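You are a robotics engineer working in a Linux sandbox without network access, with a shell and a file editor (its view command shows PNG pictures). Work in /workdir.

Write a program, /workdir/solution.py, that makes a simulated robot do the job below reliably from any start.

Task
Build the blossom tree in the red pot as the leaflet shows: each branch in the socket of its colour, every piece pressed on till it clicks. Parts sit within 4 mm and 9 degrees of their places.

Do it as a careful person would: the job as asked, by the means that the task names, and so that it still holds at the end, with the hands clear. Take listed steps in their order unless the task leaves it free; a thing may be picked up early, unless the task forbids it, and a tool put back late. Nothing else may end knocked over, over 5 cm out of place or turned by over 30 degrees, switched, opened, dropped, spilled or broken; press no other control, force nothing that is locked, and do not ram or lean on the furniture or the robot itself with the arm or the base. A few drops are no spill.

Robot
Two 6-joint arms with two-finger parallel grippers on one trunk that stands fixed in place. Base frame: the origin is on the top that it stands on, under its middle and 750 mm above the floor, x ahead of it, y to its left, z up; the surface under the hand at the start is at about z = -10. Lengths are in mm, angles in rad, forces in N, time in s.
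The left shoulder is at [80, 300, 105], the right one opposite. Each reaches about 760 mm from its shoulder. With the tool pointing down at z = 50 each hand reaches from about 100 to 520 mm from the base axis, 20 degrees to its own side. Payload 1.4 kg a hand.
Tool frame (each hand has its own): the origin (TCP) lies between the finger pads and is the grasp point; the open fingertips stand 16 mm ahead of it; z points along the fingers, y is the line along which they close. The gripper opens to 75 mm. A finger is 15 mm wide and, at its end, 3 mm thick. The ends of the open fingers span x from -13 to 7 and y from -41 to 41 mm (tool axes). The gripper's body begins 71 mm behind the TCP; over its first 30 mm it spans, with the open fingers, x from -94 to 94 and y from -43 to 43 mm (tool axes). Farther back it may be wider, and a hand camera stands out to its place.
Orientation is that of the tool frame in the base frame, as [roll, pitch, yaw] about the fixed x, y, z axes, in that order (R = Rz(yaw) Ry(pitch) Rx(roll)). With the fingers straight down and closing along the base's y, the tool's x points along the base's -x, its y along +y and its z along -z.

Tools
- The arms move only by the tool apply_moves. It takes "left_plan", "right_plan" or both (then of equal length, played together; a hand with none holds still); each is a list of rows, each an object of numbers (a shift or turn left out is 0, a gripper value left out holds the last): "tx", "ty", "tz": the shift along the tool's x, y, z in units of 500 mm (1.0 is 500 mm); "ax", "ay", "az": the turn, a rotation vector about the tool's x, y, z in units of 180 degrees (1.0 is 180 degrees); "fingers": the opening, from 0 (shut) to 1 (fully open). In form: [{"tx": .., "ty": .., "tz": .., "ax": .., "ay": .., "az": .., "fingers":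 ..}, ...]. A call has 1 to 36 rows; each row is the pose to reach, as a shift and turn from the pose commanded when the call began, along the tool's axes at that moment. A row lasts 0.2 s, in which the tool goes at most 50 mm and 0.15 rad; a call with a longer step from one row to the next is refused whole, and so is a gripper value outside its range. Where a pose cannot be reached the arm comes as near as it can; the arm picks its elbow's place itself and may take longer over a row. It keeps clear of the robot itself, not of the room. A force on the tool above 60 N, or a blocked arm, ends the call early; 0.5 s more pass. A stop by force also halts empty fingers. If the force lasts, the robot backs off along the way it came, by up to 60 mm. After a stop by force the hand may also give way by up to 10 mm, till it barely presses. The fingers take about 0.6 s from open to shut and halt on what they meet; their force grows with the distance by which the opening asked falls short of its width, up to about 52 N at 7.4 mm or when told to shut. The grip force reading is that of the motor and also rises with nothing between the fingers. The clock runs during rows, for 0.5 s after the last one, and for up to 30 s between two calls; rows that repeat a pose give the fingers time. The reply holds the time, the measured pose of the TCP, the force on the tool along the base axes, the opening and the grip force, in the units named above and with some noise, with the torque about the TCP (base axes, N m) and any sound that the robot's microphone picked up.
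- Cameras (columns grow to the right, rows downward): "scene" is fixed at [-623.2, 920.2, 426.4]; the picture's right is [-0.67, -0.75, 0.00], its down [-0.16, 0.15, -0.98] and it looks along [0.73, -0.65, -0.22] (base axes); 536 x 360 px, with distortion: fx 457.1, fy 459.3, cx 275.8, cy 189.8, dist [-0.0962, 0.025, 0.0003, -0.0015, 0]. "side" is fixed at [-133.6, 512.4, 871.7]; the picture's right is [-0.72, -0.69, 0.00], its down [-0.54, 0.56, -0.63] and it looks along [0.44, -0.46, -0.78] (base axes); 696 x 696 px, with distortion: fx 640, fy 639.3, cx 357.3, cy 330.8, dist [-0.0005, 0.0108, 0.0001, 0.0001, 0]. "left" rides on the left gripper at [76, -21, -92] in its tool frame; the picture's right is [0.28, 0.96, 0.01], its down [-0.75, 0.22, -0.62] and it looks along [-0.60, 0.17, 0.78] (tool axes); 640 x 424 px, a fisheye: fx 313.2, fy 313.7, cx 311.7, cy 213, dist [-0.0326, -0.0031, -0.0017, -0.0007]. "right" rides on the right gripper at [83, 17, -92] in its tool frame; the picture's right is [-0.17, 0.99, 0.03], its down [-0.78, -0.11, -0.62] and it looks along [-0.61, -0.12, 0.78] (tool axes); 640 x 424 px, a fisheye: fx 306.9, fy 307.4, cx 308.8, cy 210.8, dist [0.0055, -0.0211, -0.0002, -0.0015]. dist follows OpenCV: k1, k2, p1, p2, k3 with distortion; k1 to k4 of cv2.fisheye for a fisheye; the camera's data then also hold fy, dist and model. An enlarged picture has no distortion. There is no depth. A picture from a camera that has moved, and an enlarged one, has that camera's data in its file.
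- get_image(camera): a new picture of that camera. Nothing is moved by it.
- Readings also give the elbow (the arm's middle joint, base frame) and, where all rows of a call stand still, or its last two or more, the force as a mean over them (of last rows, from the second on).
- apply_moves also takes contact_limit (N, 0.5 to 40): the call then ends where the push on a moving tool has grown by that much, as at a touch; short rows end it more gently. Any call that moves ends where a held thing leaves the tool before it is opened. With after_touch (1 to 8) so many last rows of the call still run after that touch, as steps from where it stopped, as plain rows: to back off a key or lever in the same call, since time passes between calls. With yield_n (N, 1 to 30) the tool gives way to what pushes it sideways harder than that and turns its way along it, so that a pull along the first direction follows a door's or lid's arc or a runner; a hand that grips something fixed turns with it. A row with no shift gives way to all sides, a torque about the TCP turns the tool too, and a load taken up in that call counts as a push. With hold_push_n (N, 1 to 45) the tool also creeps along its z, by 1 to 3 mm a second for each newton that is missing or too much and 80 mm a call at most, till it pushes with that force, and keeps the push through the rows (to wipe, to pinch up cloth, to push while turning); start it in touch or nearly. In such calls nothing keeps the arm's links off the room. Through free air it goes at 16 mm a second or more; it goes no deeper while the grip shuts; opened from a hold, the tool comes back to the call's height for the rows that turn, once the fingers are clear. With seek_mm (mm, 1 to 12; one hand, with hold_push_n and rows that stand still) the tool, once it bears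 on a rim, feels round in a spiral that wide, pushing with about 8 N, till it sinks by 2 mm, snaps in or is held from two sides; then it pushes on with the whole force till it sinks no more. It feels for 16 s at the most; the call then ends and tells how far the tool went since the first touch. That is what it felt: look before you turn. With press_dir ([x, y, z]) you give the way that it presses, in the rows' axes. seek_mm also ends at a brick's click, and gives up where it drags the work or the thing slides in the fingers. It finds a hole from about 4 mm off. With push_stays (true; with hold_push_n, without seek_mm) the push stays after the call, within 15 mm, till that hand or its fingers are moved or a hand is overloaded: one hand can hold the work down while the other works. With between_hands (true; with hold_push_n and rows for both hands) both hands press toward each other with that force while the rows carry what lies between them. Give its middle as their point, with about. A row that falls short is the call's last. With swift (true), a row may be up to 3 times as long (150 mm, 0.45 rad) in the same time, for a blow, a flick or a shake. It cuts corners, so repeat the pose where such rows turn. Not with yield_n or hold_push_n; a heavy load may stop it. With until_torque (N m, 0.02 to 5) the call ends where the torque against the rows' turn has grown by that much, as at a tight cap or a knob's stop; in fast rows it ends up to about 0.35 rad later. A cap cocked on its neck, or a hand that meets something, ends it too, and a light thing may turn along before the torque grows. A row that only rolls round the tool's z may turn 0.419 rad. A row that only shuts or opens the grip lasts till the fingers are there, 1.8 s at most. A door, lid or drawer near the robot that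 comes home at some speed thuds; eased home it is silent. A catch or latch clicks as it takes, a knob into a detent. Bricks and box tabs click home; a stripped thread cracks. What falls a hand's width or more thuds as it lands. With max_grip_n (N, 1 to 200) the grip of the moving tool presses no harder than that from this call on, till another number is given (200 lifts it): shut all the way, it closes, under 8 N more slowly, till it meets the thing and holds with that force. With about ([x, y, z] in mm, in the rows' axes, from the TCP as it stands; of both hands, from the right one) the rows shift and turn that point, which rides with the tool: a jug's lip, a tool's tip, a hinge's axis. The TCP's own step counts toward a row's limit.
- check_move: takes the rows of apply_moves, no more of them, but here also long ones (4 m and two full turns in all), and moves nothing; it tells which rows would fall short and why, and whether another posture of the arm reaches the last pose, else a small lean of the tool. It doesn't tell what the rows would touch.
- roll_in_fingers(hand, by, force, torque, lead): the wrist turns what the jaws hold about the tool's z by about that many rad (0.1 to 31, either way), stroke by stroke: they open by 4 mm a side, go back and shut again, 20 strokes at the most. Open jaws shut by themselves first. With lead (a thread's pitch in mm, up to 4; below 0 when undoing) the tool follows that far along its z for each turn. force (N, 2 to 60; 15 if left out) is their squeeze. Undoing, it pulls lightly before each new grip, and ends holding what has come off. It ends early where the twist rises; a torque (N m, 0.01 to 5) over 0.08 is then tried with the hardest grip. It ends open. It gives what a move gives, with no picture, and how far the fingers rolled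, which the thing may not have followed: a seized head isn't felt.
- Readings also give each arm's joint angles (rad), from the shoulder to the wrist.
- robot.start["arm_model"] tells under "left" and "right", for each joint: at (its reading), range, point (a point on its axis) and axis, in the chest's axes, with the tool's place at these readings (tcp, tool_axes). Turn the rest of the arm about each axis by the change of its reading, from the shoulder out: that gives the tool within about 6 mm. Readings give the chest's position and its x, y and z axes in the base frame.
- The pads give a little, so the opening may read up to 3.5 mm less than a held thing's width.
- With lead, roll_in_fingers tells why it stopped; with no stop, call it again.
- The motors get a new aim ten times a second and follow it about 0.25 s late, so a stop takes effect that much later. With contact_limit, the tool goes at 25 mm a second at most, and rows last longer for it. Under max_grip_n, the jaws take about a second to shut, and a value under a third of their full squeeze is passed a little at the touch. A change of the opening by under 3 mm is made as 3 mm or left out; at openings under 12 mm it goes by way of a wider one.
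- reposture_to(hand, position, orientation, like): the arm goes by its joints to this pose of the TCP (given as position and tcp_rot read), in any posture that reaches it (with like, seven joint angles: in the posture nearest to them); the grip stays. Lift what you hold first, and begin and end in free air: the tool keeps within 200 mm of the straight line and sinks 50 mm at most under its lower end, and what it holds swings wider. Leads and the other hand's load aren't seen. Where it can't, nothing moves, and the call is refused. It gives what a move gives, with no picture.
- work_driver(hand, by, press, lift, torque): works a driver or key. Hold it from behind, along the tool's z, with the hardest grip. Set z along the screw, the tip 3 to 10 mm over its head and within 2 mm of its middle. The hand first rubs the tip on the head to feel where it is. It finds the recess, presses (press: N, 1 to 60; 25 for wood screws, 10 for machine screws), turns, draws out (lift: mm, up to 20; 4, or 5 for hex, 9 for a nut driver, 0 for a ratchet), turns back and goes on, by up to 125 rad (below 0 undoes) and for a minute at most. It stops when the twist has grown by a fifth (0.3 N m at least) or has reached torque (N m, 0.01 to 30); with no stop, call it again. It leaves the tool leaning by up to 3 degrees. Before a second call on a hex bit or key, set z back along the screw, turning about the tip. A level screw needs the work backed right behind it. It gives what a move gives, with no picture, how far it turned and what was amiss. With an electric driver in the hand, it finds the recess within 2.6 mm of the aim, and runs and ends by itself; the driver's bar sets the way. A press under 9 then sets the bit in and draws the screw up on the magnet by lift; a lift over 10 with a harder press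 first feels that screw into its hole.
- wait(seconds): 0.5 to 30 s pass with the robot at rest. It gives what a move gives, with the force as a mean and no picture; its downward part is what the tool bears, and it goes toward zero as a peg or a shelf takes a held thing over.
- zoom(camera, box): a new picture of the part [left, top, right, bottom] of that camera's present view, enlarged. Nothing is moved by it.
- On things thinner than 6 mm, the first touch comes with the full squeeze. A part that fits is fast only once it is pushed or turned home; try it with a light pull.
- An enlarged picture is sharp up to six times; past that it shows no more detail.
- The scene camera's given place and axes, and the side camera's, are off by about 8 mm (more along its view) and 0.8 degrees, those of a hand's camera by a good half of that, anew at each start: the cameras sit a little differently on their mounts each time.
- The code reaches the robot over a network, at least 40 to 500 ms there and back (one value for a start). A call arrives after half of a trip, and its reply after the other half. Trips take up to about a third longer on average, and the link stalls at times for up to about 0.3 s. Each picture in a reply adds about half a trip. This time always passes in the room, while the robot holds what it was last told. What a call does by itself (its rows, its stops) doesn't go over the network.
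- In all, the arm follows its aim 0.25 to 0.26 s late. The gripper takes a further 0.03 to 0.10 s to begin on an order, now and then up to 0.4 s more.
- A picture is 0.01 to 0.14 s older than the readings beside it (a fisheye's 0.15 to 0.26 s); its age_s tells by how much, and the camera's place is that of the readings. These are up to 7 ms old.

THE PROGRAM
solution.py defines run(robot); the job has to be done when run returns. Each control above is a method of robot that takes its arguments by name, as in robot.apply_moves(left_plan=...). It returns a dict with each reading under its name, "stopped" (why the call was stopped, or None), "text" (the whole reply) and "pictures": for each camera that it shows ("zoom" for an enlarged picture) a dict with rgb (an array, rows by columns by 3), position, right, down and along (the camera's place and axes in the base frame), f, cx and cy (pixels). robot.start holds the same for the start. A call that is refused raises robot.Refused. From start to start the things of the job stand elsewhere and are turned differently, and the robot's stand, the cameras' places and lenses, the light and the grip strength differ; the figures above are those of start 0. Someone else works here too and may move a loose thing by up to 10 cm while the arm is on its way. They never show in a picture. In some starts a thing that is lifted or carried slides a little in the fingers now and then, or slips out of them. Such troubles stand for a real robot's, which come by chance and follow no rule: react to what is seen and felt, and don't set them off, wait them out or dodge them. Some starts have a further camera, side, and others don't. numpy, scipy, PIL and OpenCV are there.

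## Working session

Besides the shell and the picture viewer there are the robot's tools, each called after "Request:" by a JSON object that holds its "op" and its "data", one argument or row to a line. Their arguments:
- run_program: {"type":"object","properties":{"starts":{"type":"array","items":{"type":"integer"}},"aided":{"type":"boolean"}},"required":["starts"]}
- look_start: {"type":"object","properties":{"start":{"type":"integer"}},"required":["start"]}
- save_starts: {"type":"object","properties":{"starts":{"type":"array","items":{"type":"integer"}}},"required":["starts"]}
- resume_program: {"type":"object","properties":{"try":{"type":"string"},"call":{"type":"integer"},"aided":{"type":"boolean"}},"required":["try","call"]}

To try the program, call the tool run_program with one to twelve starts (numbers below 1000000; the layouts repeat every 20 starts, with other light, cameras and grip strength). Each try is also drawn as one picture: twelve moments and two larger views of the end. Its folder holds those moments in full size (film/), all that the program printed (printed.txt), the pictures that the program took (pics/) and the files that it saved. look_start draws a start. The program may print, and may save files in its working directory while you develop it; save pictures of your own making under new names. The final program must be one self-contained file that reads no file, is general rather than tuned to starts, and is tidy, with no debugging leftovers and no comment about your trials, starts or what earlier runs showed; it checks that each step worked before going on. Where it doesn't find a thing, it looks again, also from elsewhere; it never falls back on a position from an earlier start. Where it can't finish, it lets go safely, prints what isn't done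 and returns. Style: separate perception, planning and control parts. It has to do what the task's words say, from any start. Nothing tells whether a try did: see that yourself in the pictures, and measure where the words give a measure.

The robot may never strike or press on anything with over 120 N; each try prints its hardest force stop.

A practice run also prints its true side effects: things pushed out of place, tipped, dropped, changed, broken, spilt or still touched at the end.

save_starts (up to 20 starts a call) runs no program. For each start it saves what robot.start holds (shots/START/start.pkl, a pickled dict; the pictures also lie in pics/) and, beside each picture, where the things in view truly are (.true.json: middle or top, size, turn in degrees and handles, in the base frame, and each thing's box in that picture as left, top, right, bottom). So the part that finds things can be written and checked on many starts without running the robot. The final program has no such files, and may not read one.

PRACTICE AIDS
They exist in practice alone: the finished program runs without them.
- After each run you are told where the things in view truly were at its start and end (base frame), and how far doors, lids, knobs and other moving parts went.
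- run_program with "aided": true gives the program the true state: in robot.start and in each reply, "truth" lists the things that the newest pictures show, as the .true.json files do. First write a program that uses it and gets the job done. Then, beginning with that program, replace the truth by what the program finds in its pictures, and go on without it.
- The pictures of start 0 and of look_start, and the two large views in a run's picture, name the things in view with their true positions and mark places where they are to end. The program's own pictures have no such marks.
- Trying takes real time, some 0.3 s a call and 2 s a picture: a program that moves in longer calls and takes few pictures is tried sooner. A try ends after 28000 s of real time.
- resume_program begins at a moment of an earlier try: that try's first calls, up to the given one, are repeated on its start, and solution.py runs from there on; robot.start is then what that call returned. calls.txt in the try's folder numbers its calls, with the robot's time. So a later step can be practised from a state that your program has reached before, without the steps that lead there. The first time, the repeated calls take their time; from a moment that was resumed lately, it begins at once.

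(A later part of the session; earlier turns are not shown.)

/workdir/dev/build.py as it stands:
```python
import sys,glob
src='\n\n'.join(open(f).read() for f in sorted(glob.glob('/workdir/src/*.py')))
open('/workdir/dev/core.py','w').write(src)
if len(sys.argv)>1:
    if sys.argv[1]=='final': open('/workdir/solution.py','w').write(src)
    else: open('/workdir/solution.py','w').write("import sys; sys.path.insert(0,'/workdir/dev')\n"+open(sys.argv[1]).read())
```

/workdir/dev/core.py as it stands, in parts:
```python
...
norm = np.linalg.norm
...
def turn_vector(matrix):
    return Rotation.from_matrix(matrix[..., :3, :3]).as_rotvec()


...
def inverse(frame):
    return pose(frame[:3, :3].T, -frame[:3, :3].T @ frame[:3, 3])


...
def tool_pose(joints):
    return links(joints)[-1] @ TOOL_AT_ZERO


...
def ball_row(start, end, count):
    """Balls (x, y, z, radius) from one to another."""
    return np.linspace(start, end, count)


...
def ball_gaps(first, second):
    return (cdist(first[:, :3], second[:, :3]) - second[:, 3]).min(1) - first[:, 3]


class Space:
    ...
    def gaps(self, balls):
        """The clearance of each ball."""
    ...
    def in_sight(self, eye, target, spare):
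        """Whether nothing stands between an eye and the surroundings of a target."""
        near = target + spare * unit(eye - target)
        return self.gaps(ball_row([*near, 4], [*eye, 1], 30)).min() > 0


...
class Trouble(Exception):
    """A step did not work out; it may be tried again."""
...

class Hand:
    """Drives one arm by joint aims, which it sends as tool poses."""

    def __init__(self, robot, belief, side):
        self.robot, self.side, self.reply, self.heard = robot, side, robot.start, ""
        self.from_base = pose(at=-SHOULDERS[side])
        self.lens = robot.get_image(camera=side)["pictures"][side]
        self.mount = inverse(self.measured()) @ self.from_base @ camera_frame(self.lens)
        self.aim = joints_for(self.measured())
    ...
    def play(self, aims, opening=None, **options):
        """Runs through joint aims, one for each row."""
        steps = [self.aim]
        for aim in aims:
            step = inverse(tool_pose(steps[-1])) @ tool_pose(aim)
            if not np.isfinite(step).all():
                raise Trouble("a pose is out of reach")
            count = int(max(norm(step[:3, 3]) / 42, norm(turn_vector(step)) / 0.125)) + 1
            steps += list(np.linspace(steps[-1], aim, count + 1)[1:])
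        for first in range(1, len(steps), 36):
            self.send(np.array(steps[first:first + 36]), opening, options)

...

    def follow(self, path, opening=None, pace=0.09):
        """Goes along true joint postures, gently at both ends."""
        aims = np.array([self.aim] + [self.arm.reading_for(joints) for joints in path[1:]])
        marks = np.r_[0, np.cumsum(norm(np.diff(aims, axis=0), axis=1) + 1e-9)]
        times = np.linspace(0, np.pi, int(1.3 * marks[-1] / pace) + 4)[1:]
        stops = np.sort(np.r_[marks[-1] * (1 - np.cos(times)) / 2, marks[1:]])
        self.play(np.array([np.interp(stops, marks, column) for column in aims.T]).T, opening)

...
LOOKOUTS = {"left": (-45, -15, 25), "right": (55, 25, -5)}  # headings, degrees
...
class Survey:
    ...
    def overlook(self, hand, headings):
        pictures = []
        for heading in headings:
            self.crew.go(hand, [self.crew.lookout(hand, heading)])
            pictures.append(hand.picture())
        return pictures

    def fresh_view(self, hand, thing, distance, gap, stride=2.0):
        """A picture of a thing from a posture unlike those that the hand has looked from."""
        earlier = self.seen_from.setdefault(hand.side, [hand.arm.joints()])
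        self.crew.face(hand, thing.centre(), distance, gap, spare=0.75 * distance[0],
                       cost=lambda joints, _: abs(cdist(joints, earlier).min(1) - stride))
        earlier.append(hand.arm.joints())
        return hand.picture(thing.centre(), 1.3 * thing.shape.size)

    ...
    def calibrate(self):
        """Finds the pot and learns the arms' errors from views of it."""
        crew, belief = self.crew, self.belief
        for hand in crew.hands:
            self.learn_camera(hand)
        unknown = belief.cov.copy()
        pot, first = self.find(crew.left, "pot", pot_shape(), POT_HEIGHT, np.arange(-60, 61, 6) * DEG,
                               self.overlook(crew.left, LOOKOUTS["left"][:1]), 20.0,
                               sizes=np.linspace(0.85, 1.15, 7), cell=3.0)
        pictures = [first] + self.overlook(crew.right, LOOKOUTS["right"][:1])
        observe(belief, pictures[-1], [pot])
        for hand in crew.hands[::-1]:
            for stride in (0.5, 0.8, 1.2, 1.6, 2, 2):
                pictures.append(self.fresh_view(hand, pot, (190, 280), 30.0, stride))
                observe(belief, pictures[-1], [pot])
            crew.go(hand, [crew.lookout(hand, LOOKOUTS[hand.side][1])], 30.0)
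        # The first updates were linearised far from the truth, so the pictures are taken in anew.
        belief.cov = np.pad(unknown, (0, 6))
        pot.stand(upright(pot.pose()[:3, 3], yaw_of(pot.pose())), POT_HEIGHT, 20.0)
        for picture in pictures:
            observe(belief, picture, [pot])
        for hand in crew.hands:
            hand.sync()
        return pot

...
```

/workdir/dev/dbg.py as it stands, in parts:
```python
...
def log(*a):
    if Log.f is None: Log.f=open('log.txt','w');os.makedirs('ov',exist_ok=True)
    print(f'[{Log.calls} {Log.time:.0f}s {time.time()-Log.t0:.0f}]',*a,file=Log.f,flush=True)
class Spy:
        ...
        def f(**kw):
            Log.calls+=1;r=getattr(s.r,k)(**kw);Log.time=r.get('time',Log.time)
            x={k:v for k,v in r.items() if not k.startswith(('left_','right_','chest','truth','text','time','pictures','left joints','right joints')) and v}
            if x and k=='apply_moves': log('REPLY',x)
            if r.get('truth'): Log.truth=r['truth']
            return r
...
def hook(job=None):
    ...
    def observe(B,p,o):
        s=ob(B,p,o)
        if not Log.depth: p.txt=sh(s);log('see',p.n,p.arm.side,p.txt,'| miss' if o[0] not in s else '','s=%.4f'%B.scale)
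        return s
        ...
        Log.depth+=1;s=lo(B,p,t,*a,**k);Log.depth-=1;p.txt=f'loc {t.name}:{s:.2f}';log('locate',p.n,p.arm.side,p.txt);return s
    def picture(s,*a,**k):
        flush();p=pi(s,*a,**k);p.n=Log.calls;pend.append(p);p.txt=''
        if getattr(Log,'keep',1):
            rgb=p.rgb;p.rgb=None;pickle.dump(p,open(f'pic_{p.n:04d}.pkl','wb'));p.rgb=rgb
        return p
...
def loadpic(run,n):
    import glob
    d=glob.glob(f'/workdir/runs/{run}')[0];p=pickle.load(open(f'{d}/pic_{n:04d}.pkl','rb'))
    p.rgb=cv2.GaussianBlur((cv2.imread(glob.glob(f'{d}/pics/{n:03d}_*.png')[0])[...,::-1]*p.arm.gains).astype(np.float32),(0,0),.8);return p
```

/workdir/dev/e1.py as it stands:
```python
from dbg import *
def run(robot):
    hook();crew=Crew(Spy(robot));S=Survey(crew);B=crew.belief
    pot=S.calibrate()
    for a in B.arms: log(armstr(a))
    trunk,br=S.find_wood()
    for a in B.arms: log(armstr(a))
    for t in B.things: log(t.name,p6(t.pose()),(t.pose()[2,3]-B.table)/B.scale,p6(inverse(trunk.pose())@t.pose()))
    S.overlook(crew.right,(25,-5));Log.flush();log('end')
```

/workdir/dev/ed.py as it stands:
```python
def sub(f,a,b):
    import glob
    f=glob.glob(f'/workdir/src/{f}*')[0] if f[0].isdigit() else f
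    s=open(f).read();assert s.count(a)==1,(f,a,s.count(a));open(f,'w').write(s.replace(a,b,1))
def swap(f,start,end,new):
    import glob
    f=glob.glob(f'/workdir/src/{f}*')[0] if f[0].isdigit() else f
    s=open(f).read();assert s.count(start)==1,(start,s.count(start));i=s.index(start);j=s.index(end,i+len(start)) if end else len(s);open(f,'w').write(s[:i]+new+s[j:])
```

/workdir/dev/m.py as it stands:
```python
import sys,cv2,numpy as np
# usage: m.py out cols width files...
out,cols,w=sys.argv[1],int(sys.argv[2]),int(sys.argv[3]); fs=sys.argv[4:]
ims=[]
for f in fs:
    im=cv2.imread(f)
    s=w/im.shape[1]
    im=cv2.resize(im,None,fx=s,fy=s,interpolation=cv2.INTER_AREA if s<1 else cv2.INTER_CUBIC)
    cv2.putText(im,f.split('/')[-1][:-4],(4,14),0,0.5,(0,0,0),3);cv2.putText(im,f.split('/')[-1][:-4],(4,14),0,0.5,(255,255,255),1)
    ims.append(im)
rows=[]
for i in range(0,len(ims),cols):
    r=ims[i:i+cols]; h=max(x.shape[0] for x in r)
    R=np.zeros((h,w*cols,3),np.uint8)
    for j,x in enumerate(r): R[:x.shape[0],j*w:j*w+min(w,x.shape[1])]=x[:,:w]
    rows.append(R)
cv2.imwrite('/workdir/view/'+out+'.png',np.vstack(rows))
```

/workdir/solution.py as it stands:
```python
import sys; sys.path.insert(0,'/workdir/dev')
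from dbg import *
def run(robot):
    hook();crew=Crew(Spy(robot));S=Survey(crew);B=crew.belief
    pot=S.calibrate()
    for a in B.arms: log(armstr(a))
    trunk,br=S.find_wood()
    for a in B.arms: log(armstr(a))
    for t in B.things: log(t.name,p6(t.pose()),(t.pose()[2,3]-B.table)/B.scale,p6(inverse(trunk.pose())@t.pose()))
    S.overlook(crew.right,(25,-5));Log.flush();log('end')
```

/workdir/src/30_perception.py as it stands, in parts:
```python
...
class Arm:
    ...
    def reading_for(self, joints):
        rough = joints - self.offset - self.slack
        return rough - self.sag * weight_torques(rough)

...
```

```bash
cd /workdir; grep -v miss runs/012*/log.txt; ls runs/012*/ runs/012*/pics | tr '\n' ' ' | cut -c1-1500; du -sh runs/012*; df -h . | tail -1; tail -3 runs/012*/calls.txt
```

```text
[0 0s 0] start
[7 7s 7] see 7 left left:0.94  s=1.0000
[9 9s 8] see 9 left left:0.90  s=1.0000
[14 16s 13] see 14 right right:0.98  s=1.0000
[16 17s 14] see 16 right right:0.87  s=1.0000
[18 23s 18] see 18 left pot:0.93  s=0.9886
[20 28s 22] see 20 right pot:0.83  s=0.9915
[21 28s 24] see 21 right pot:0.67  s=0.9829
[22 28s 26] see 22 right pot:0.67  s=0.9831
[23 28s 28] see 23 right pot:0.70  s=0.9830
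[24 28s 30] see 24 right pot:0.68  s=0.9831
[25 28s 32] see 25 right pot:0.68  s=0.9831
[26 28s 33] see 26 right pot:0.67  s=0.9831
[29 41s 38] see 29 left pot:0.91  s=0.9817
[31 45s 41] see 31 left pot:0.74  s=1.0125
[33 53s 46] see 33 left pot:0.85  s=1.0064
[35 59s 51] see 35 left pot:0.94  s=1.0058
[37 66s 56] see 37 left pot:0.93  s=1.0080
[40 77s 63] see 40 left pot:0.75  s=1.0047
[42 88s 69] see 18 left pot:0.93  s=1.0040
[42 88s 69] see 20 right pot:0.97  s=1.0050
[42 88s 69] see 21 right pot:0.60  s=1.0030
[42 88s 69] see 22 right pot:0.71  s=0.9988
[42 88s 69] see 23 right pot:0.75  s=0.9989
[42 88s 69] see 24 right pot:0.76  s=0.9984
[42 88s 69] see 25 right pot:0.75  s=0.9985
[42 88s 69] see 26 right pot:0.76  s=0.9983
[42 88s 70] see 29 left pot:0.70  s=0.9984
[42 88s 70] see 31 left pot:0.83  s=1.0159
[42 88s 70] see 33 left pot:0.84  s=1.0064
[42 88s 70] see 35 left pot:0.92  s=1.0048
[42 88s 70] see 37 left pot:0.93  s=1.0070
[42 88s 70] see 40 left pot:0.79  s=1.0042
[42 88s 70] left off[ 0.7   0.19 -0.17  2.89  1.03  6.26] sag[0.   0.12 0.09 0.43 0.83 0.5 ] base[ 55.6  295.91 107.89   0.51  -0.66   0.7 ]
[42 88s 70] right off[ 0.34  0.03 -0.16  0.01 -2.02 -3.07] sag[0.   0.08 0.09 0.35 0.5  0.5 ] base[  58.3  -295.09  109.98   -0.33   -0.44    0.34]
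[48 100s 80] see 44 left trunk:0.93  s=1.0039
[48 100s 80] see 46 left trunk:0.97  s=1.0038
[48 100s 81] see 46 left red branch:0.95  s=1.0046
[48 100s 81] see 48 left red branch:0.82  s=1.0044
[48 100s 82] see 44 left red branch:0.95  s=1.0041
[48 100s 82] see 46 left red branch:0.68  s=1.0036
[48 100s 82] see 48 left red branch:0.81  s=1.0034
[48 100s 83] see 44 left blue branch:0.94  s=1.0050
[48 100s 83] see 46 left blue branch:0.86  s=1.0045
[48 100s 83] see 48 left blue branch:0.92  s=1.0044
[48 100s 84] see 46 left blue branch:0.72  s=1.0042
[48 100s 84] see 48 left blue branch:0.47  s=1.0043
[48 100s 84] see 46 left blue branch:0.91  s=1.0052
[48 100s 84] see 48 left blue branch:0.69  s=1.0047
[48 100s 85] see 46 left white branch:0.94  s=1.0047
[48 100s 85] see 48 left white branch:0.87  s=1.0048
[48 100s 85] see 44 left white branch:0.55  s=1.0050
[48 100s 86] see 44 left green branch:0.84  s=1.0055
[48 100s 86] see 46 left green branch:0.79  s=1.0050
[48 100s 87] see 48 left green branch:0.87  s=1.0049
[48 100s 87] see 46 left green branch:0.68  s=1.0047
[48 100s 87] see 48 left green branch:0.47  s=1.0049
[48 100s 87] see 44 left green branch:0.52  s=1.0059
[48 100s 87] see 48 left green branch:0.67  s=1.0051
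[50 115s 96] see 50 left pot:0.99 trunk:0.91  s=1.0044
[61 156s 120] see 61 left pot:1.00 red branch:0.90 blue branch:0.75 green branch:0.72  s=1.0043
[61 156s 120] left off[ 0.72  0.75 -0.46  3.24  0.75  5.98] sag[0.   0.08 0.1  0.37 1.19 0.5 ] base[ 53.35 296.98 106.45   0.2   -1.32   0.71]
[61 156s 120] right off[ 0.4   0.02 -0.18  0.24 -2.   -3.2 ] sag[0.   0.08 0.09 0.35 0.5  0.5 ] base[  57.35 -294.25  110.91   -0.35   -0.49    0.4 ]
[61 156s 120] pot [267.38 137.57  36.08  -0.16   0.11  12.41] 42.97732072198065 [-128.15   -5.14   19.71   -0.1     0.09    7.82]
[61 156s 120] trunk [394.71 152.93  16.35  -0.07   0.     4.59] 23.335121421261665 [0. 0. 0. 0. 0. 0.]
[61 156s 120] red branch [249.84 475.24  13.27  -0.13   0.28 -85.74] 20.266205374831525 [-118.61  332.88   -2.69   -0.12    0.35  -90.33]
[61 156s 120] blue branch [350.   346.28  13.8   -0.27   0.75 -85.68] 20.79098169484154 [-29.09 196.32  -2.32  -0.27   0.82 -90.27]
[61 156s 120] white branch [342.37 481.77  13.52  -0.2    0.6  -85.65] 20.511929126421123 [-25.85 331.98  -2.44  -0.2    0.67 -90.24]
[61 156s 120] green branch [257.29 341.89  13.58  -0.27   0.74 -85.66] 20.568814905441492 [-121.85  199.36   -2.55   -0.27    0.81  -90.25]
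[65 162s 125] end
runs/012_start0/: calls.txt film film.png log.txt ov ov_0005.jpg ov_0007.jpg ov_0009.jpg ov_0012.jpg ov_0014.jpg ov_0016.jpg ov_0018.jpg ov_0020.jpg ov_0021.jpg ov_0022.jpg ov_0023.jpg ov_0024.jpg ov_0025.jpg ov_0026.jpg ov_0029.jpg ov_0031.jpg ov_0033.jpg ov_0035.jpg ov_0037.jpg ov_0040.jpg ov_0044.jpg ov_0046.jpg ov_0048.jpg ov_0050.jpg ov_0053.jpg ov_0056.jpg ov_0058.jpg ov_0061.jpg ov_0063.jpg ov_0065.jpg pic_0005.pkl pic_0007.pkl pic_0009.pkl pic_0012.pkl pic_0014.pkl pic_0016.pkl pic_0018.pkl pic_0020.pkl pic_0021.pkl pic_0022.pkl pic_0023.pkl pic_0024.pkl pic_0025.pkl pic_0026.pkl pic_0029.pkl pic_0031.pkl pic_0033.pkl pic_0035.pkl pic_0037.pkl pic_0040.pkl pic_0044.pkl pic_0046.pkl pic_0048.pkl pic_0050.pkl pic_0053.pkl pic_0056.pkl pic_0058.pkl pic_0061.pkl pic_0063.pkl pic_0065.pkl pics printed.txt solution.py  runs/012_start0/pics: 000_left.json 000_left.png 000_right.json 000_right.png 000_scene.json 000_scene.png 000_side.json 000_side.png 001_left.json 001_left.png 002_right.json 002_right.png 006_zoom.json 006_zoom.png 008_zoom.json 008_zoom.png 010_zoom.json 010_zoom.png 014_zoom.json 014_zoom.png 016_zoom.json 016_zoom.png 018_zoom.json 018_zoom.png 022_zoom.json 022_zoom.png 024_zoom.json 024_zoom.png 026_zoom.json 026_zoom.png 027_zoom.json 027_zoom.png 028_zoom.json 028_zoom.png 029_zoom.json 029_zoom.png 030_zoom.json 030_zoom.png 032_zoom.json 032_zoom.png 036_zoom.json 036_zoom.png 038_zoom.json 038_zoom.png 041_zoom.json 041_zoom.png 044_zoom.json 044_
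28M	runs/012_start0
/dev/vda        252G  2.1G   80G   3% /
63 158.4 s zoom
64 161.6 s apply_moves
65 161.8 s zoom
```

```bash
cd /workdir; grep miss runs/012*/log.txt | tail -4; cd runs/012_start0; python3 ../../dev/m.py a 3 533 ov_0026.jpg ov_0031.jpg ov_0040.jpg ov_0053.jpg ov_0056.jpg ov_0058.jpg
```

```text
[48 100s 87] see 46 left  | miss s=1.0048
[53 129s 104] see 53 left red branch:0.84 white branch:0.88 green branch:0.55 | miss s=1.0045
[56 139s 110] see 56 left trunk:0.94 red branch:0.81 blue branch:0.84 white branch:0.83 green branch:0.83 | miss s=1.0046
[58 146s 114] see 58 left red branch:0.81 blue branch:0.67 white branch:0.92 | miss s=1.0028
```

View /workdir/view/a.png

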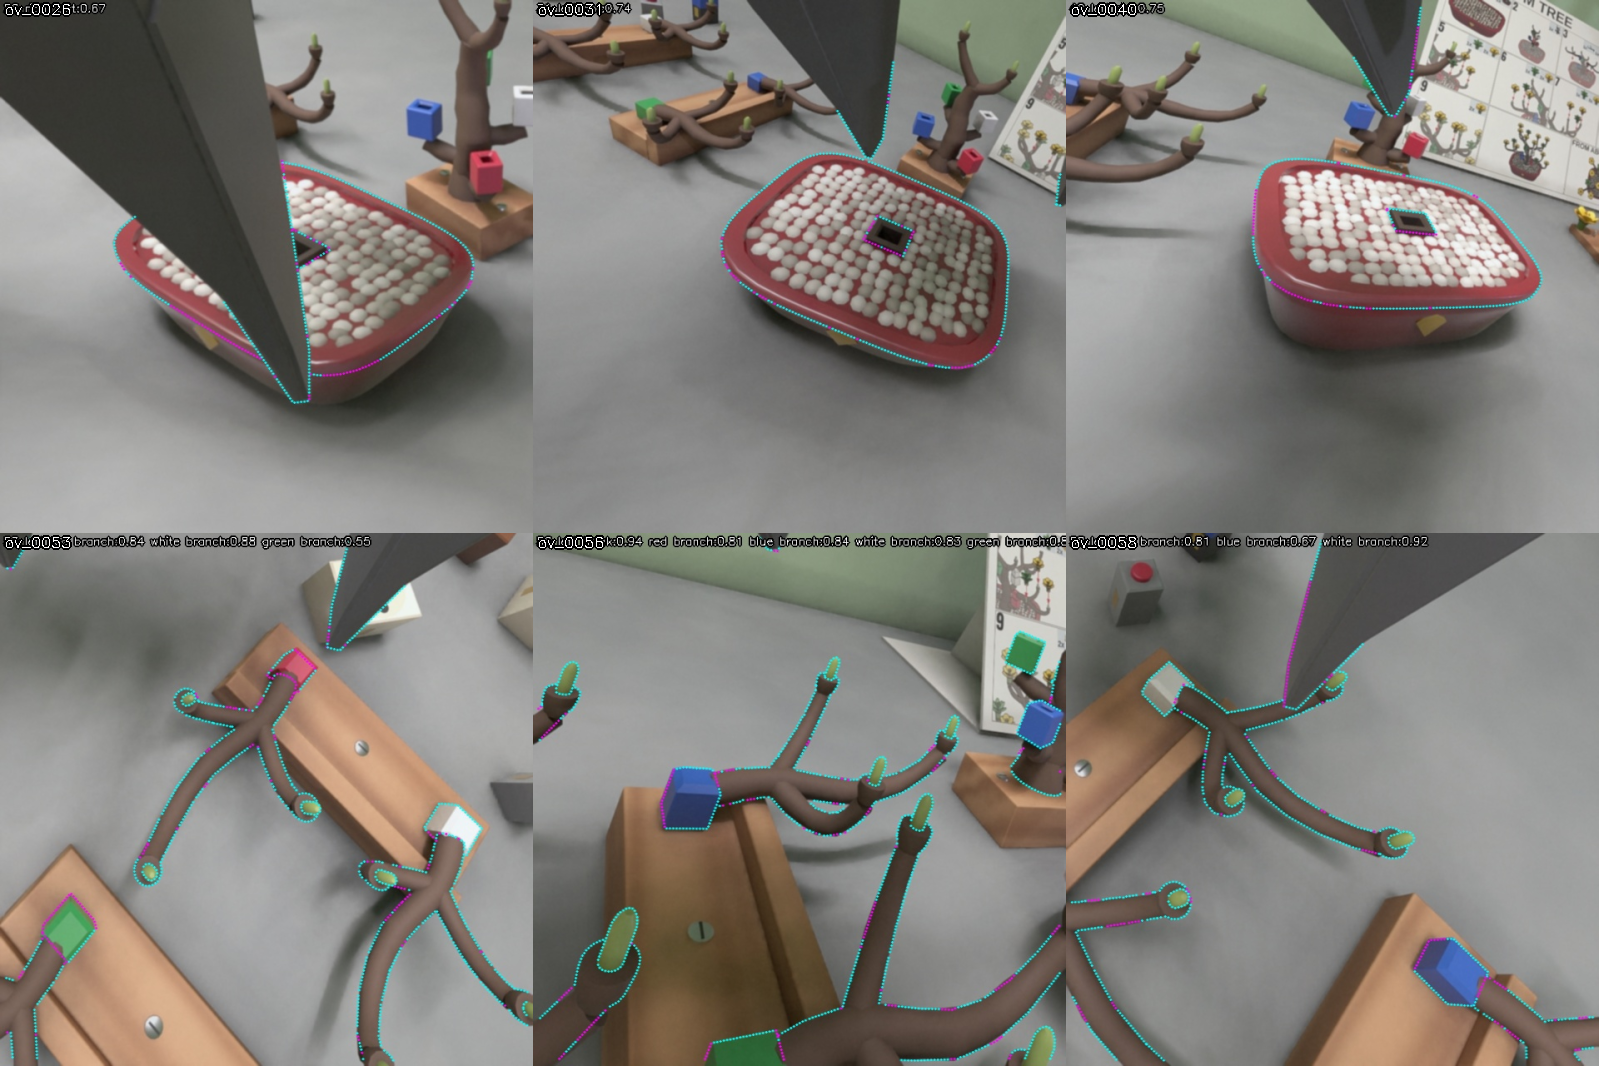

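```bash
cd /workdir/dev; python3 - <<'E'
from ed import *
swap('50','    def follow(self','    def picture','''    def follow(self, path, opening=None, pace=1.0):
        """Goes along true joint postures and slows down at each of them."""
        corners, aims = [self.aim] + [self.arm.reading_for(joints) for joints in path[1:]], []
        for start, end in zip(corners, corners[1:]):
            tools = tool_pose(np.linspace(start, end, 9))
            length = sum(rows_needed(a, b) for a, b in zip(tools, tools[1:])) / pace
            count = np.arange(int(1.1 * length) + 3)
            speeds = np.minimum(np.minimum(count, count[::-1]) + 1, 3)
            aims += list(start + np.outer(np.cumsum(speeds) / speeds.sum(), end - start))
        self.play(aims, opening)

''')
swap('50','            step = inverse(tool_pose(steps[-1]))','            steps += list','''            if not np.isfinite(aim).all():
                raise Trouble("a pose is out of reach")
            count = int(rows_needed(tool_pose(steps[-1]), tool_pose(aim)) / 1.1) + 1
''')
sub('50','class Hand:','''def rows_needed(start, end):
    step = inverse(start) @ end
    return max(norm(step[:3, 3]) / 40, norm(turn_vector(step)) / 0.13)


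class Hand:''')
sub('40','''        return self.gaps(ball_row([*near, 4], [*eye, 1], 30)).min() > 0''','''        ray = ball_row([*near, 4], [*eye, 1], 30)
        return all(ball_gaps(ray, clump).min() > 0 for clump in self.clumps)''')
sub('60','''        pictures = [first] + self.overlook(crew.right, LOOKOUTS["right"][:1])
        observe(belief, pictures[-1], [pot])
        for hand in crew.hands[::-1]:
            for stride in (0.5, 0.8, 1.2, 1.6, 2, 2):''','''        pictures = [first]
        for hand in crew.hands:
            for stride in (0.5, 0.9, 1.3, 1.3, 1.3):''')
sub('60','stride=2.0','stride=1.0')
sub('60','''cost=lambda joints, _: abs(cdist(joints, earlier).min(1) - stride))''','''cost=lambda joints, _: (abs(cdist(joints, earlier).min(1) - stride)
                                               + 0.2 * norm(joints - earlier[-1], axis=1)))''')
sub('dbg.py',"'| miss' if o[0] not in s else ''","'| miss' if not s else ''")
sub('dbg.py',"glob.glob(f'{d}/pics/{n:03d}_*.png')[0]","sorted(glob.glob(f'{d}/pics/*_zoom.png'),key=lambda f:int(f.split('/')[-1].split('_')[0]))[sorted(glob.glob(f'{d}/pic_*.pkl')).index(f'{d}/pic_{n:04d}.pkl')]")
sub('dbg.py',";os.makedirs('ov',exist_ok=True)","")
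E
python3 build.py e1.py
```

```text
(no output)
```

Request:
{"op": "run_program", "data": {
  "starts": [0,14,18,7],
  "aided": true
}}

```text
start 0: the program ran to its end; ended at 120 s after 61 calls; force stops 0; side effects: none; picture: runs/013_start0/film.png
truly, at the start (base frame, mm): tree trunk middle [414.0, 143.0, 73.0], turned -88.0 degrees; red banded branch middle [276.0, 419.0, 30.0], turned -60.0 degrees; blue banded branch middle [373.0, 289.0, 30.0], turned 67.0 degrees; white banded branch middle [369.0, 429.0, 30.0], turned -136.0 degrees; green banded branch middle [280.0, 294.0, 30.0], turned 140.0 degrees; yellow blossom middle [305.0, -120.0, 11.0], turned -82.0 degrees; yellow blossom middle [405.0, -253.0, 11.0], turned -94.0 degrees; yellow blossom middle [298.0, -240.0, 11.0], turned -99.0 degrees; yellow blossom middle [371.0, -357.0, 11.0], turned -71.0 degrees; green leaf sprig middle [280.0, -304.0, 11.0], turned -97.0 degrees; yellow blossom middle [414.0, -118.0, 11.0], turned -102.0 degrees; yellow blossom middle [305.0, -185.0, 11.0], turned -88.0 degrees; green leaf sprig middle [330.0, -307.0, 11.0], turned -79.0 degrees; yellow blossom middle [342.0, -247.0, 11.0], turned -94.0 degrees; yellow blossom middle [426.0, -294.0, 11.0], turned -78.0 degrees; green leaf sprig middle [352.0, -183.0, 11.0], turned -91.0 degrees
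truly, at the end (base frame, mm): tree trunk middle [414.0, 143.0, 73.0], turned -88.0 degrees; red banded branch middle [276.0, 419.0, 30.0], turned -60.0 degrees; blue banded branch middle [373.0, 289.0, 30.0], turned 67.0 degrees; white banded branch middle [369.0, 429.0, 30.0], turned -136.0 degrees; green banded branch middle [280.0, 294.0, 30.0], turned 140.0 degrees; yellow blossom middle [305.0, -120.0, 11.0], turned -82.0 degrees; yellow blossom middle [405.0, -253.0, 11.0], turned -94.0 degrees; yellow blossom middle [298.0, -240.0, 11.0], turned -99.0 degrees; yellow blossom middle [371.0, -357.0, 11.0], turned -71.0 degrees; green leaf sprig middle [280.0, -304.0, 11.0], turned -97.0 degrees; yellow blossom middle [414.0, -118.0, 11.0], turned -102.0 degrees; yellow blossom middle [305.0, -185.0, 11.0], turned -88.0 degrees; green leaf sprig middle [330.0, -307.0, 11.0], turned -79.0 degrees; yellow blossom middle [342.0, -247.0, 11.0], turned -94.0 degrees; yellow blossom middle [426.0, -294.0, 11.0], turned -78.0 degrees; green leaf sprig middle [352.0, -183.0, 11.0], turned -91.0 degrees

start 14: the program crashed; ended at 34 s after 34 calls; force stops 0; side effects: none; picture: runs/013_start14/film.png
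truly, at the start (base frame, mm): tree trunk middle [397.0, 119.0, 78.0], turned -93.0 degrees; red banded branch middle [282.0, 406.0, 35.0], turned -65.0 degrees; blue banded branch middle [368.0, 269.0, 35.0], turned 62.0 degrees; white banded branch middle [376.0, 408.0, 35.0], turned -141.0 degrees; green banded branch middle [275.0, 281.0, 35.0], turned 135.0 degrees; yellow blossom middle [311.0, -262.0, 16.0], turned -77.0 degrees; yellow blossom middle [228.0, -323.0, 16.0], turned -79.0 degrees; yellow blossom middle [305.0, -215.0, 16.0], turned -95.0 degrees; yellow blossom middle [295.0, -387.0, 16.0], turned -103.0 degrees; green leaf sprig middle [256.0, -214.0, 16.0], turned -90.0 degrees; yellow blossom middle [366.0, -268.0, 16.0], turned -96.0 degrees; yellow blossom middle [245.0, -380.0, 16.0], turned -101.0 degrees; green leaf sprig middle [364.0, -196.0, 16.0], turned -90.0 degrees; yellow blossom middle [355.0, -149.0, 16.0], turned -79.0 degrees; yellow blossom middle [251.0, -273.0, 16.0], turned -98.0 degrees; green leaf sprig middle [339.0, -339.0, 16.0], turned -88.0 degrees
truly, at the end (base frame, mm): tree trunk middle [397.0, 119.0, 78.0], turned -93.0 degrees; red banded branch middle [282.0, 406.0, 35.0], turned -65.0 degrees; blue banded branch middle [368.0, 269.0, 35.0], turned 62.0 degrees; white banded branch middle [376.0, 408.0, 35.0], turned -141.0 degrees; green banded branch middle [275.0, 281.0, 35.0], turned 135.0 degrees; yellow blossom middle [311.0, -262.0, 16.0], turned -77.0 degrees; yellow blossom middle [228.0, -323.0, 16.0], turned -79.0 degrees; yellow blossom middle [305.0, -215.0, 16.0], turned -95.0 degrees; yellow blossom middle [295.0, -387.0, 16.0], turned -103.0 degrees; green leaf sprig middle [256.0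, -214.0, 16.0], turned -90.0 degrees; yellow blossom middle [366.0, -268.0, 16.0], turned -96.0 degrees; yellow blossom middle [245.0, -380.0, 16.0], turned -101.0 degrees; green leaf sprig middle [364.0, -196.0, 16.0], turned -90.0 degrees; yellow blossom middle [355.0, -149.0, 16.0], turned -79.0 degrees; yellow blossom middle [251.0, -273.0, 16.0], turned -98.0 degrees; green leaf sprig middle [339.0, -339.0, 16.0], turned -88.0 degrees
Traceback (most recent call last):
  File "solution.py", line 5, in run
    pot=S.calibrate()
  File "/workdir/dev/core.py", line 1257, in calibrate
    self.learn_camera(hand)
    ~~~~~~~~~~~~~~~~~^^^^^^
  File "/workdir/dev/core.py", line 1215, in learn_camera
    raise Trouble(f"the {hand.side} camera does not show the fingers")
core.Trouble: the right camera does not show the fingers

start 18: the program crashed; ended at 130 s after 64 calls; force stops 0; side effects: none; picture: runs/013_start18/film.png
truly, at the start (base frame, mm): tree trunk middle [376.0, 220.0, 75.0], turned -77.0 degrees; red banded branch middle [189.0, 467.0, 34.0], turned -49.0 degrees; blue banded branch middle [305.0, 357.0, 34.0], turned 78.0 degrees; white banded branch middle [274.0, 493.0, 33.0], turned -125.0 degrees; green banded branch middle [216.0, 345.0, 33.0], turned 151.0 degrees; yellow blossom middle [315.0, -70.0, 15.0], turned -72.0 degrees; yellow blossom middle [382.0, -161.0, 15.0], turned -75.0 degrees; yellow blossom middle [382.0, -114.0, 15.0], turned -90.0 degrees; yellow blossom middle [405.0, -267.0, 15.0], turned -67.0 degrees; green leaf sprig middle [362.0, -276.0, 15.0], turned -68.0 degrees; yellow blossom middle [335.0, -112.0, 15.0], turned -93.0 degrees; yellow blossom middle [428.0, -150.0, 15.0], turned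 -66.0 degrees; green leaf sprig middle [335.0, -240.0, 15.0], turned -64.0 degrees; yellow blossom middle [345.0, -188.0, 15.0], turned -81.0 degrees; yellow blossom middle [453.0, -235.0, 15.0], turned -81.0 degrees; green leaf sprig middle [430.0, -48.0, 15.0], turned -65.0 degrees
truly, at the end (base frame, mm): tree trunk middle [376.0, 220.0, 75.0], turned -77.0 degrees; red banded branch middle [189.0, 467.0, 34.0], turned -49.0 degrees; blue banded branch middle [305.0, 357.0, 34.0], turned 78.0 degrees; white banded branch middle [274.0, 493.0, 33.0], turned -125.0 degrees; green banded branch middle [216.0, 345.0, 33.0], turned 151.0 degrees; yellow blossom middle [315.0, -70.0, 15.0], turned -72.0 degrees; yellow blossom middle [382.0, -161.0, 15.0], turned -75.0 degrees; yellow blossom middle [382.0, -114.0, 15.0], turned -90.0 degrees; yellow blossom middle [405.0, -267.0, 15.0], turned -67.0 degrees; green leaf sprig middle [362.0, -276.0, 15.0], turned -68.0 degrees; yellow blossom middle [335.0, -112.0, 15.0], turned -93.0 degrees; yellow blossom middle [428.0, -150.0, 15.0], turned -66.0 degrees; green leaf sprig middle [335.0, -240.0, 15.0], turned -64.0 degrees; yellow blossom middle [345.0, -188.0, 15.0], turned -81.0 degrees; yellow blossom middle [453.0, -235.0, 15.0], turned -81.0 degrees; green leaf sprig middle [430.0, -48.0, 15.0], turned -65.0 degrees
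Traceback (most recent call last):
  File "solution.py", line 7, in run
    trunk,br=S.find_wood()
             ~~~~~~~~~~~^^
  File "/workdir/dev/core.py", line 1283, in find_wood
    branches = {colour: self.find(left, f"{colour} branch", branch_shape(colour), BRANCH_IN_RACK,
                        ~~~~~~~~~^^^^^^^^^^^^^^^^^^^^^^^^^^^^^^^^^^^^^^^^^^^^^^^^^^^^^^^^^^^^^^^^
  File "/workdir/dev/core.py", line 1251, in find
    raise Trouble(f"the {name} was not found")
core.Trouble: the green branch was not found

start 7: the program ran to its end; ended at 115 s after 67 calls; force stops 0; side effects: none; picture: runs/013_start7/film.png
truly, at the start (base frame, mm): tree trunk middle [417.0, 42.0, 88.0], turned -101.0 degrees; red banded branch middle [338.0, 340.0, 42.0], turned -73.0 degrees; blue banded branch middle [409.0, 192.0, 42.0], turned 54.0 degrees; white banded branch middle [436.0, 329.0, 42.0], turned -149.0 degrees; green banded branch middle [315.0, 218.0, 42.0], turned 127.0 degrees; yellow blossom middle [235.0, -190.0, 22.0], turned -100.0 degrees; yellow blossom middle [213.0, -370.0, 22.0], turned -113.0 degrees; yellow blossom middle [271.0, -266.0, 22.0], turned -108.0 degrees; yellow blossom middle [347.0, -266.0, 22.0], turned -88.0 degrees; green leaf sprig middle [285.0, -215.0, 22.0], turned -93.0 degrees; yellow blossom middle [219.0, -265.0, 22.0], turned -96.0 degrees; yellow blossom middle [345.0, -326.0, 22.0], turned -93.0 degrees; green leaf sprig middle [258.0, -443.0, 22.0], turned -104.0 degrees; yellow blossom middle [341.0, -215.0, 22.0], turned -116.0 degrees; yellow blossom middle [198.0, -315.0, 22.0], turned -92.0 degrees; green leaf sprig middle [308.0, -375.0, 22.0], turned -98.0 degrees
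truly, at the end (base frame, mm): tree trunk middle [417.0, 42.0, 88.0], turned -101.0 degrees; red banded branch middle [338.0, 340.0, 42.0], turned -73.0 degrees; blue banded branch middle [409.0, 192.0, 42.0], turned 54.0 degrees; white banded branch middle [436.0, 329.0, 42.0], turned -149.0 degrees; green banded branch middle [315.0, 218.0, 42.0], turned 127.0 degrees; yellow blossom middle [235.0, -190.0, 22.0], turned -100.0 degrees; yellow blossom middle [213.0, -370.0, 22.0], turned -113.0 degrees; yellow blossom middle [271.0, -266.0, 22.0], turned -108.0 degrees; yellow blossom middle [347.0, -266.0, 22.0], turned -88.0 degrees; green leaf sprig middle [285.0, -215.0, 22.0], turned -93.0 degrees; yellow blossom middle [219.0, -265.0, 22.0], turned -96.0 degrees; yellow blossom middle [345.0, -326.0, 22.0], turned -93.0 degrees; green leaf sprig middle [258.0, -443.0, 22.0], turned -104.0 degrees; yellow blossom middle [341.0, -215.0, 22.0], turned -116.0 degrees; yellow blossom middle [198.0, -315.0, 22.0], turned -92.0 degrees; green leaf sprig middle [308.0, -375.0, 22.0], turned -98.0 degrees
```

```bash
cd /workdir; for d in runs/013*; do echo $d; tail -14 $d/log.txt | cut -d']' -f2-; tail -1 $d/log.txt; done
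```

```text
runs/013_start0
 see 49 left pot:1.00 trunk:0.94 blue branch:0.91  s=1.0087
 see 51 left red branch:0.83 white branch:0.90 green branch:0.56  s=1.0081
 see 53 left pot:0.74 blue branch:0.85 green branch:0.79  s=1.0081
 see 55 left red branch:0.84 blue branch:0.60 white branch:0.90  s=1.0089
 see 57 left pot:0.88 trunk:1.00 red branch:0.86 blue branch:0.89 green branch:0.83  s=1.0086
 left off[ 0.65  1.22 -0.24  2.26  0.92  5.75] sag[0.   0.08 0.19 0.19 1.27 0.57] base[ 65.52 291.7  109.71   0.23  -1.68   0.65]
 right off[ 1.3  -0.58  0.46  0.42 -7.58  0.65] sag[ 0.   -0.    0.16  0.69  0.81  0.5 ] base[  56.87 -290.14  108.9     0.51    0.71    1.3 ]
 pot [281.96 131.17  35.6   -0.1    0.38  12.22] 43.01058954015544 [-128.84   -5.74   20.02   -0.1     0.53    7.62]
 trunk [409.97 147.24  15.92   0.02  -0.15   4.6 ] 23.496110666889024 [0. 0. 0. 0. 0. 0.]
 red branch [264.45 471.08  12.57   0.3    0.17 -85.71] 20.17961439528094 [-119.08  334.47   -3.15    0.15    0.15  -90.31]
 blue branch [365.38 341.39  13.05   0.02   0.69 -85.73] 20.653815640637212 [-28.87 197.11  -2.86  -0.13   0.67 -90.33]
 white branch [357.34 477.66  13.01   0.15   0.47 -85.61] 20.616319969342822 [-25.96 333.58  -2.95  -0.     0.45 -90.21]
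 green branch [271.91 337.03  12.89  -0.15   0.63 -85.78] 20.489376661192825 [-122.4   200.25   -2.79   -0.3     0.61  -90.38]
 end
[61 120s 96] end
runs/013_start14
 start
 see 7 left left:0.99  s=1.0000
 see 9 left left:0.88  s=1.0000
 see 14 right  | miss s=1.0000
 see 16 right  | miss s=1.0000
 see 20 right  | miss s=1.0000
 see 22 right  | miss s=1.0000
 see 26 right  | miss s=1.0000
 see 28 right  | miss s=1.0000
 see 32 right  | miss s=1.0000
 see 34 right  | miss s=1.0000
[34 33s 30] see 34 right  | miss s=1.0000
runs/013_start18
 see 56 left  | miss s=0.9559
 see 58 left  | miss s=0.9559
 see 54 left  | miss s=0.9559
 see 56 left  | miss s=0.9559
 see 58 left  | miss s=0.9559
 see 60 left  | miss s=0.9559
 see 62 left  | miss s=0.9559
 see 64 left  | miss s=0.9559
 see 60 left  | miss s=0.9559
 see 62 left  | miss s=0.9559
 see 64 left  | miss s=0.9559
 see 60 left  | miss s=0.9559
 see 62 left  | miss s=0.9559
 see 64 left green branch:0.48  s=0.9560
[64 129s 109] see 64 left green branch:0.48  s=0.9560
runs/013_start7
 see 56 left pot:1.00 trunk:0.87 blue branch:0.95  s=1.0576
 see 58 left red branch:0.82 white branch:0.91 green branch:0.76  s=1.0565
 see 59 left trunk:0.97 blue branch:0.84 green branch:0.91  s=1.0586
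 see 61 left red branch:0.72 blue branch:0.86 white branch:0.82  s=1.0600
 see 63 left pot:0.96 trunk:0.90 red branch:0.82 blue branch:0.89 green branch:0.75  s=1.0620
 left off[-0.12  0.51 -0.49 -1.68 -0.41 -5.05] sag[0.   0.03 0.1  0.36 1.03 0.57] base[ 44.42 308.5  104.11  -0.12  -0.92  -0.12]
 right off[-0.02 -1.12 -0.21  1.28  0.42 -1.01] sag[0.   0.09 0.07 0.37 0.5  0.49] base[  55.24 -295.62  100.47   -0.84   -0.8    -0.02]
 pot [262.73  41.43  42.63   0.08   0.09 -11.18] 43.03687677408503 [-136.52  -26.61   21.07    0.1     0.22   -1.31]
 trunk [401.84  44.23  21.87  -0.02  -0.13  -9.87] 23.48522320703947 [0. 0. 0. 0. 0. 0.]
 red branch [ 338.62  393.89   18.35    0.16    0.56 -100.2 ] 20.17215739176386 [-122.21  333.65   -3.13    0.03    0.58  -90.33]
 blue branch [408.87 243.02  18.96  -0.27   0.72 -99.99] 20.748462469138406 [-27.15 197.05  -2.78  -0.4    0.74 -90.13]
 white branch [434.92 376.56  18.43  -0.12   0.53 -99.99] 20.248458071279003 [-24.36 333.08  -3.27  -0.26   0.55 -90.13]
 green branch [312.57 263.06  18.96   0.04   0.73 -99.92] 20.749352251322765 [-125.45  200.29   -2.55   -0.09    0.75  -90.06]
 end
[67 115s 97] end
```

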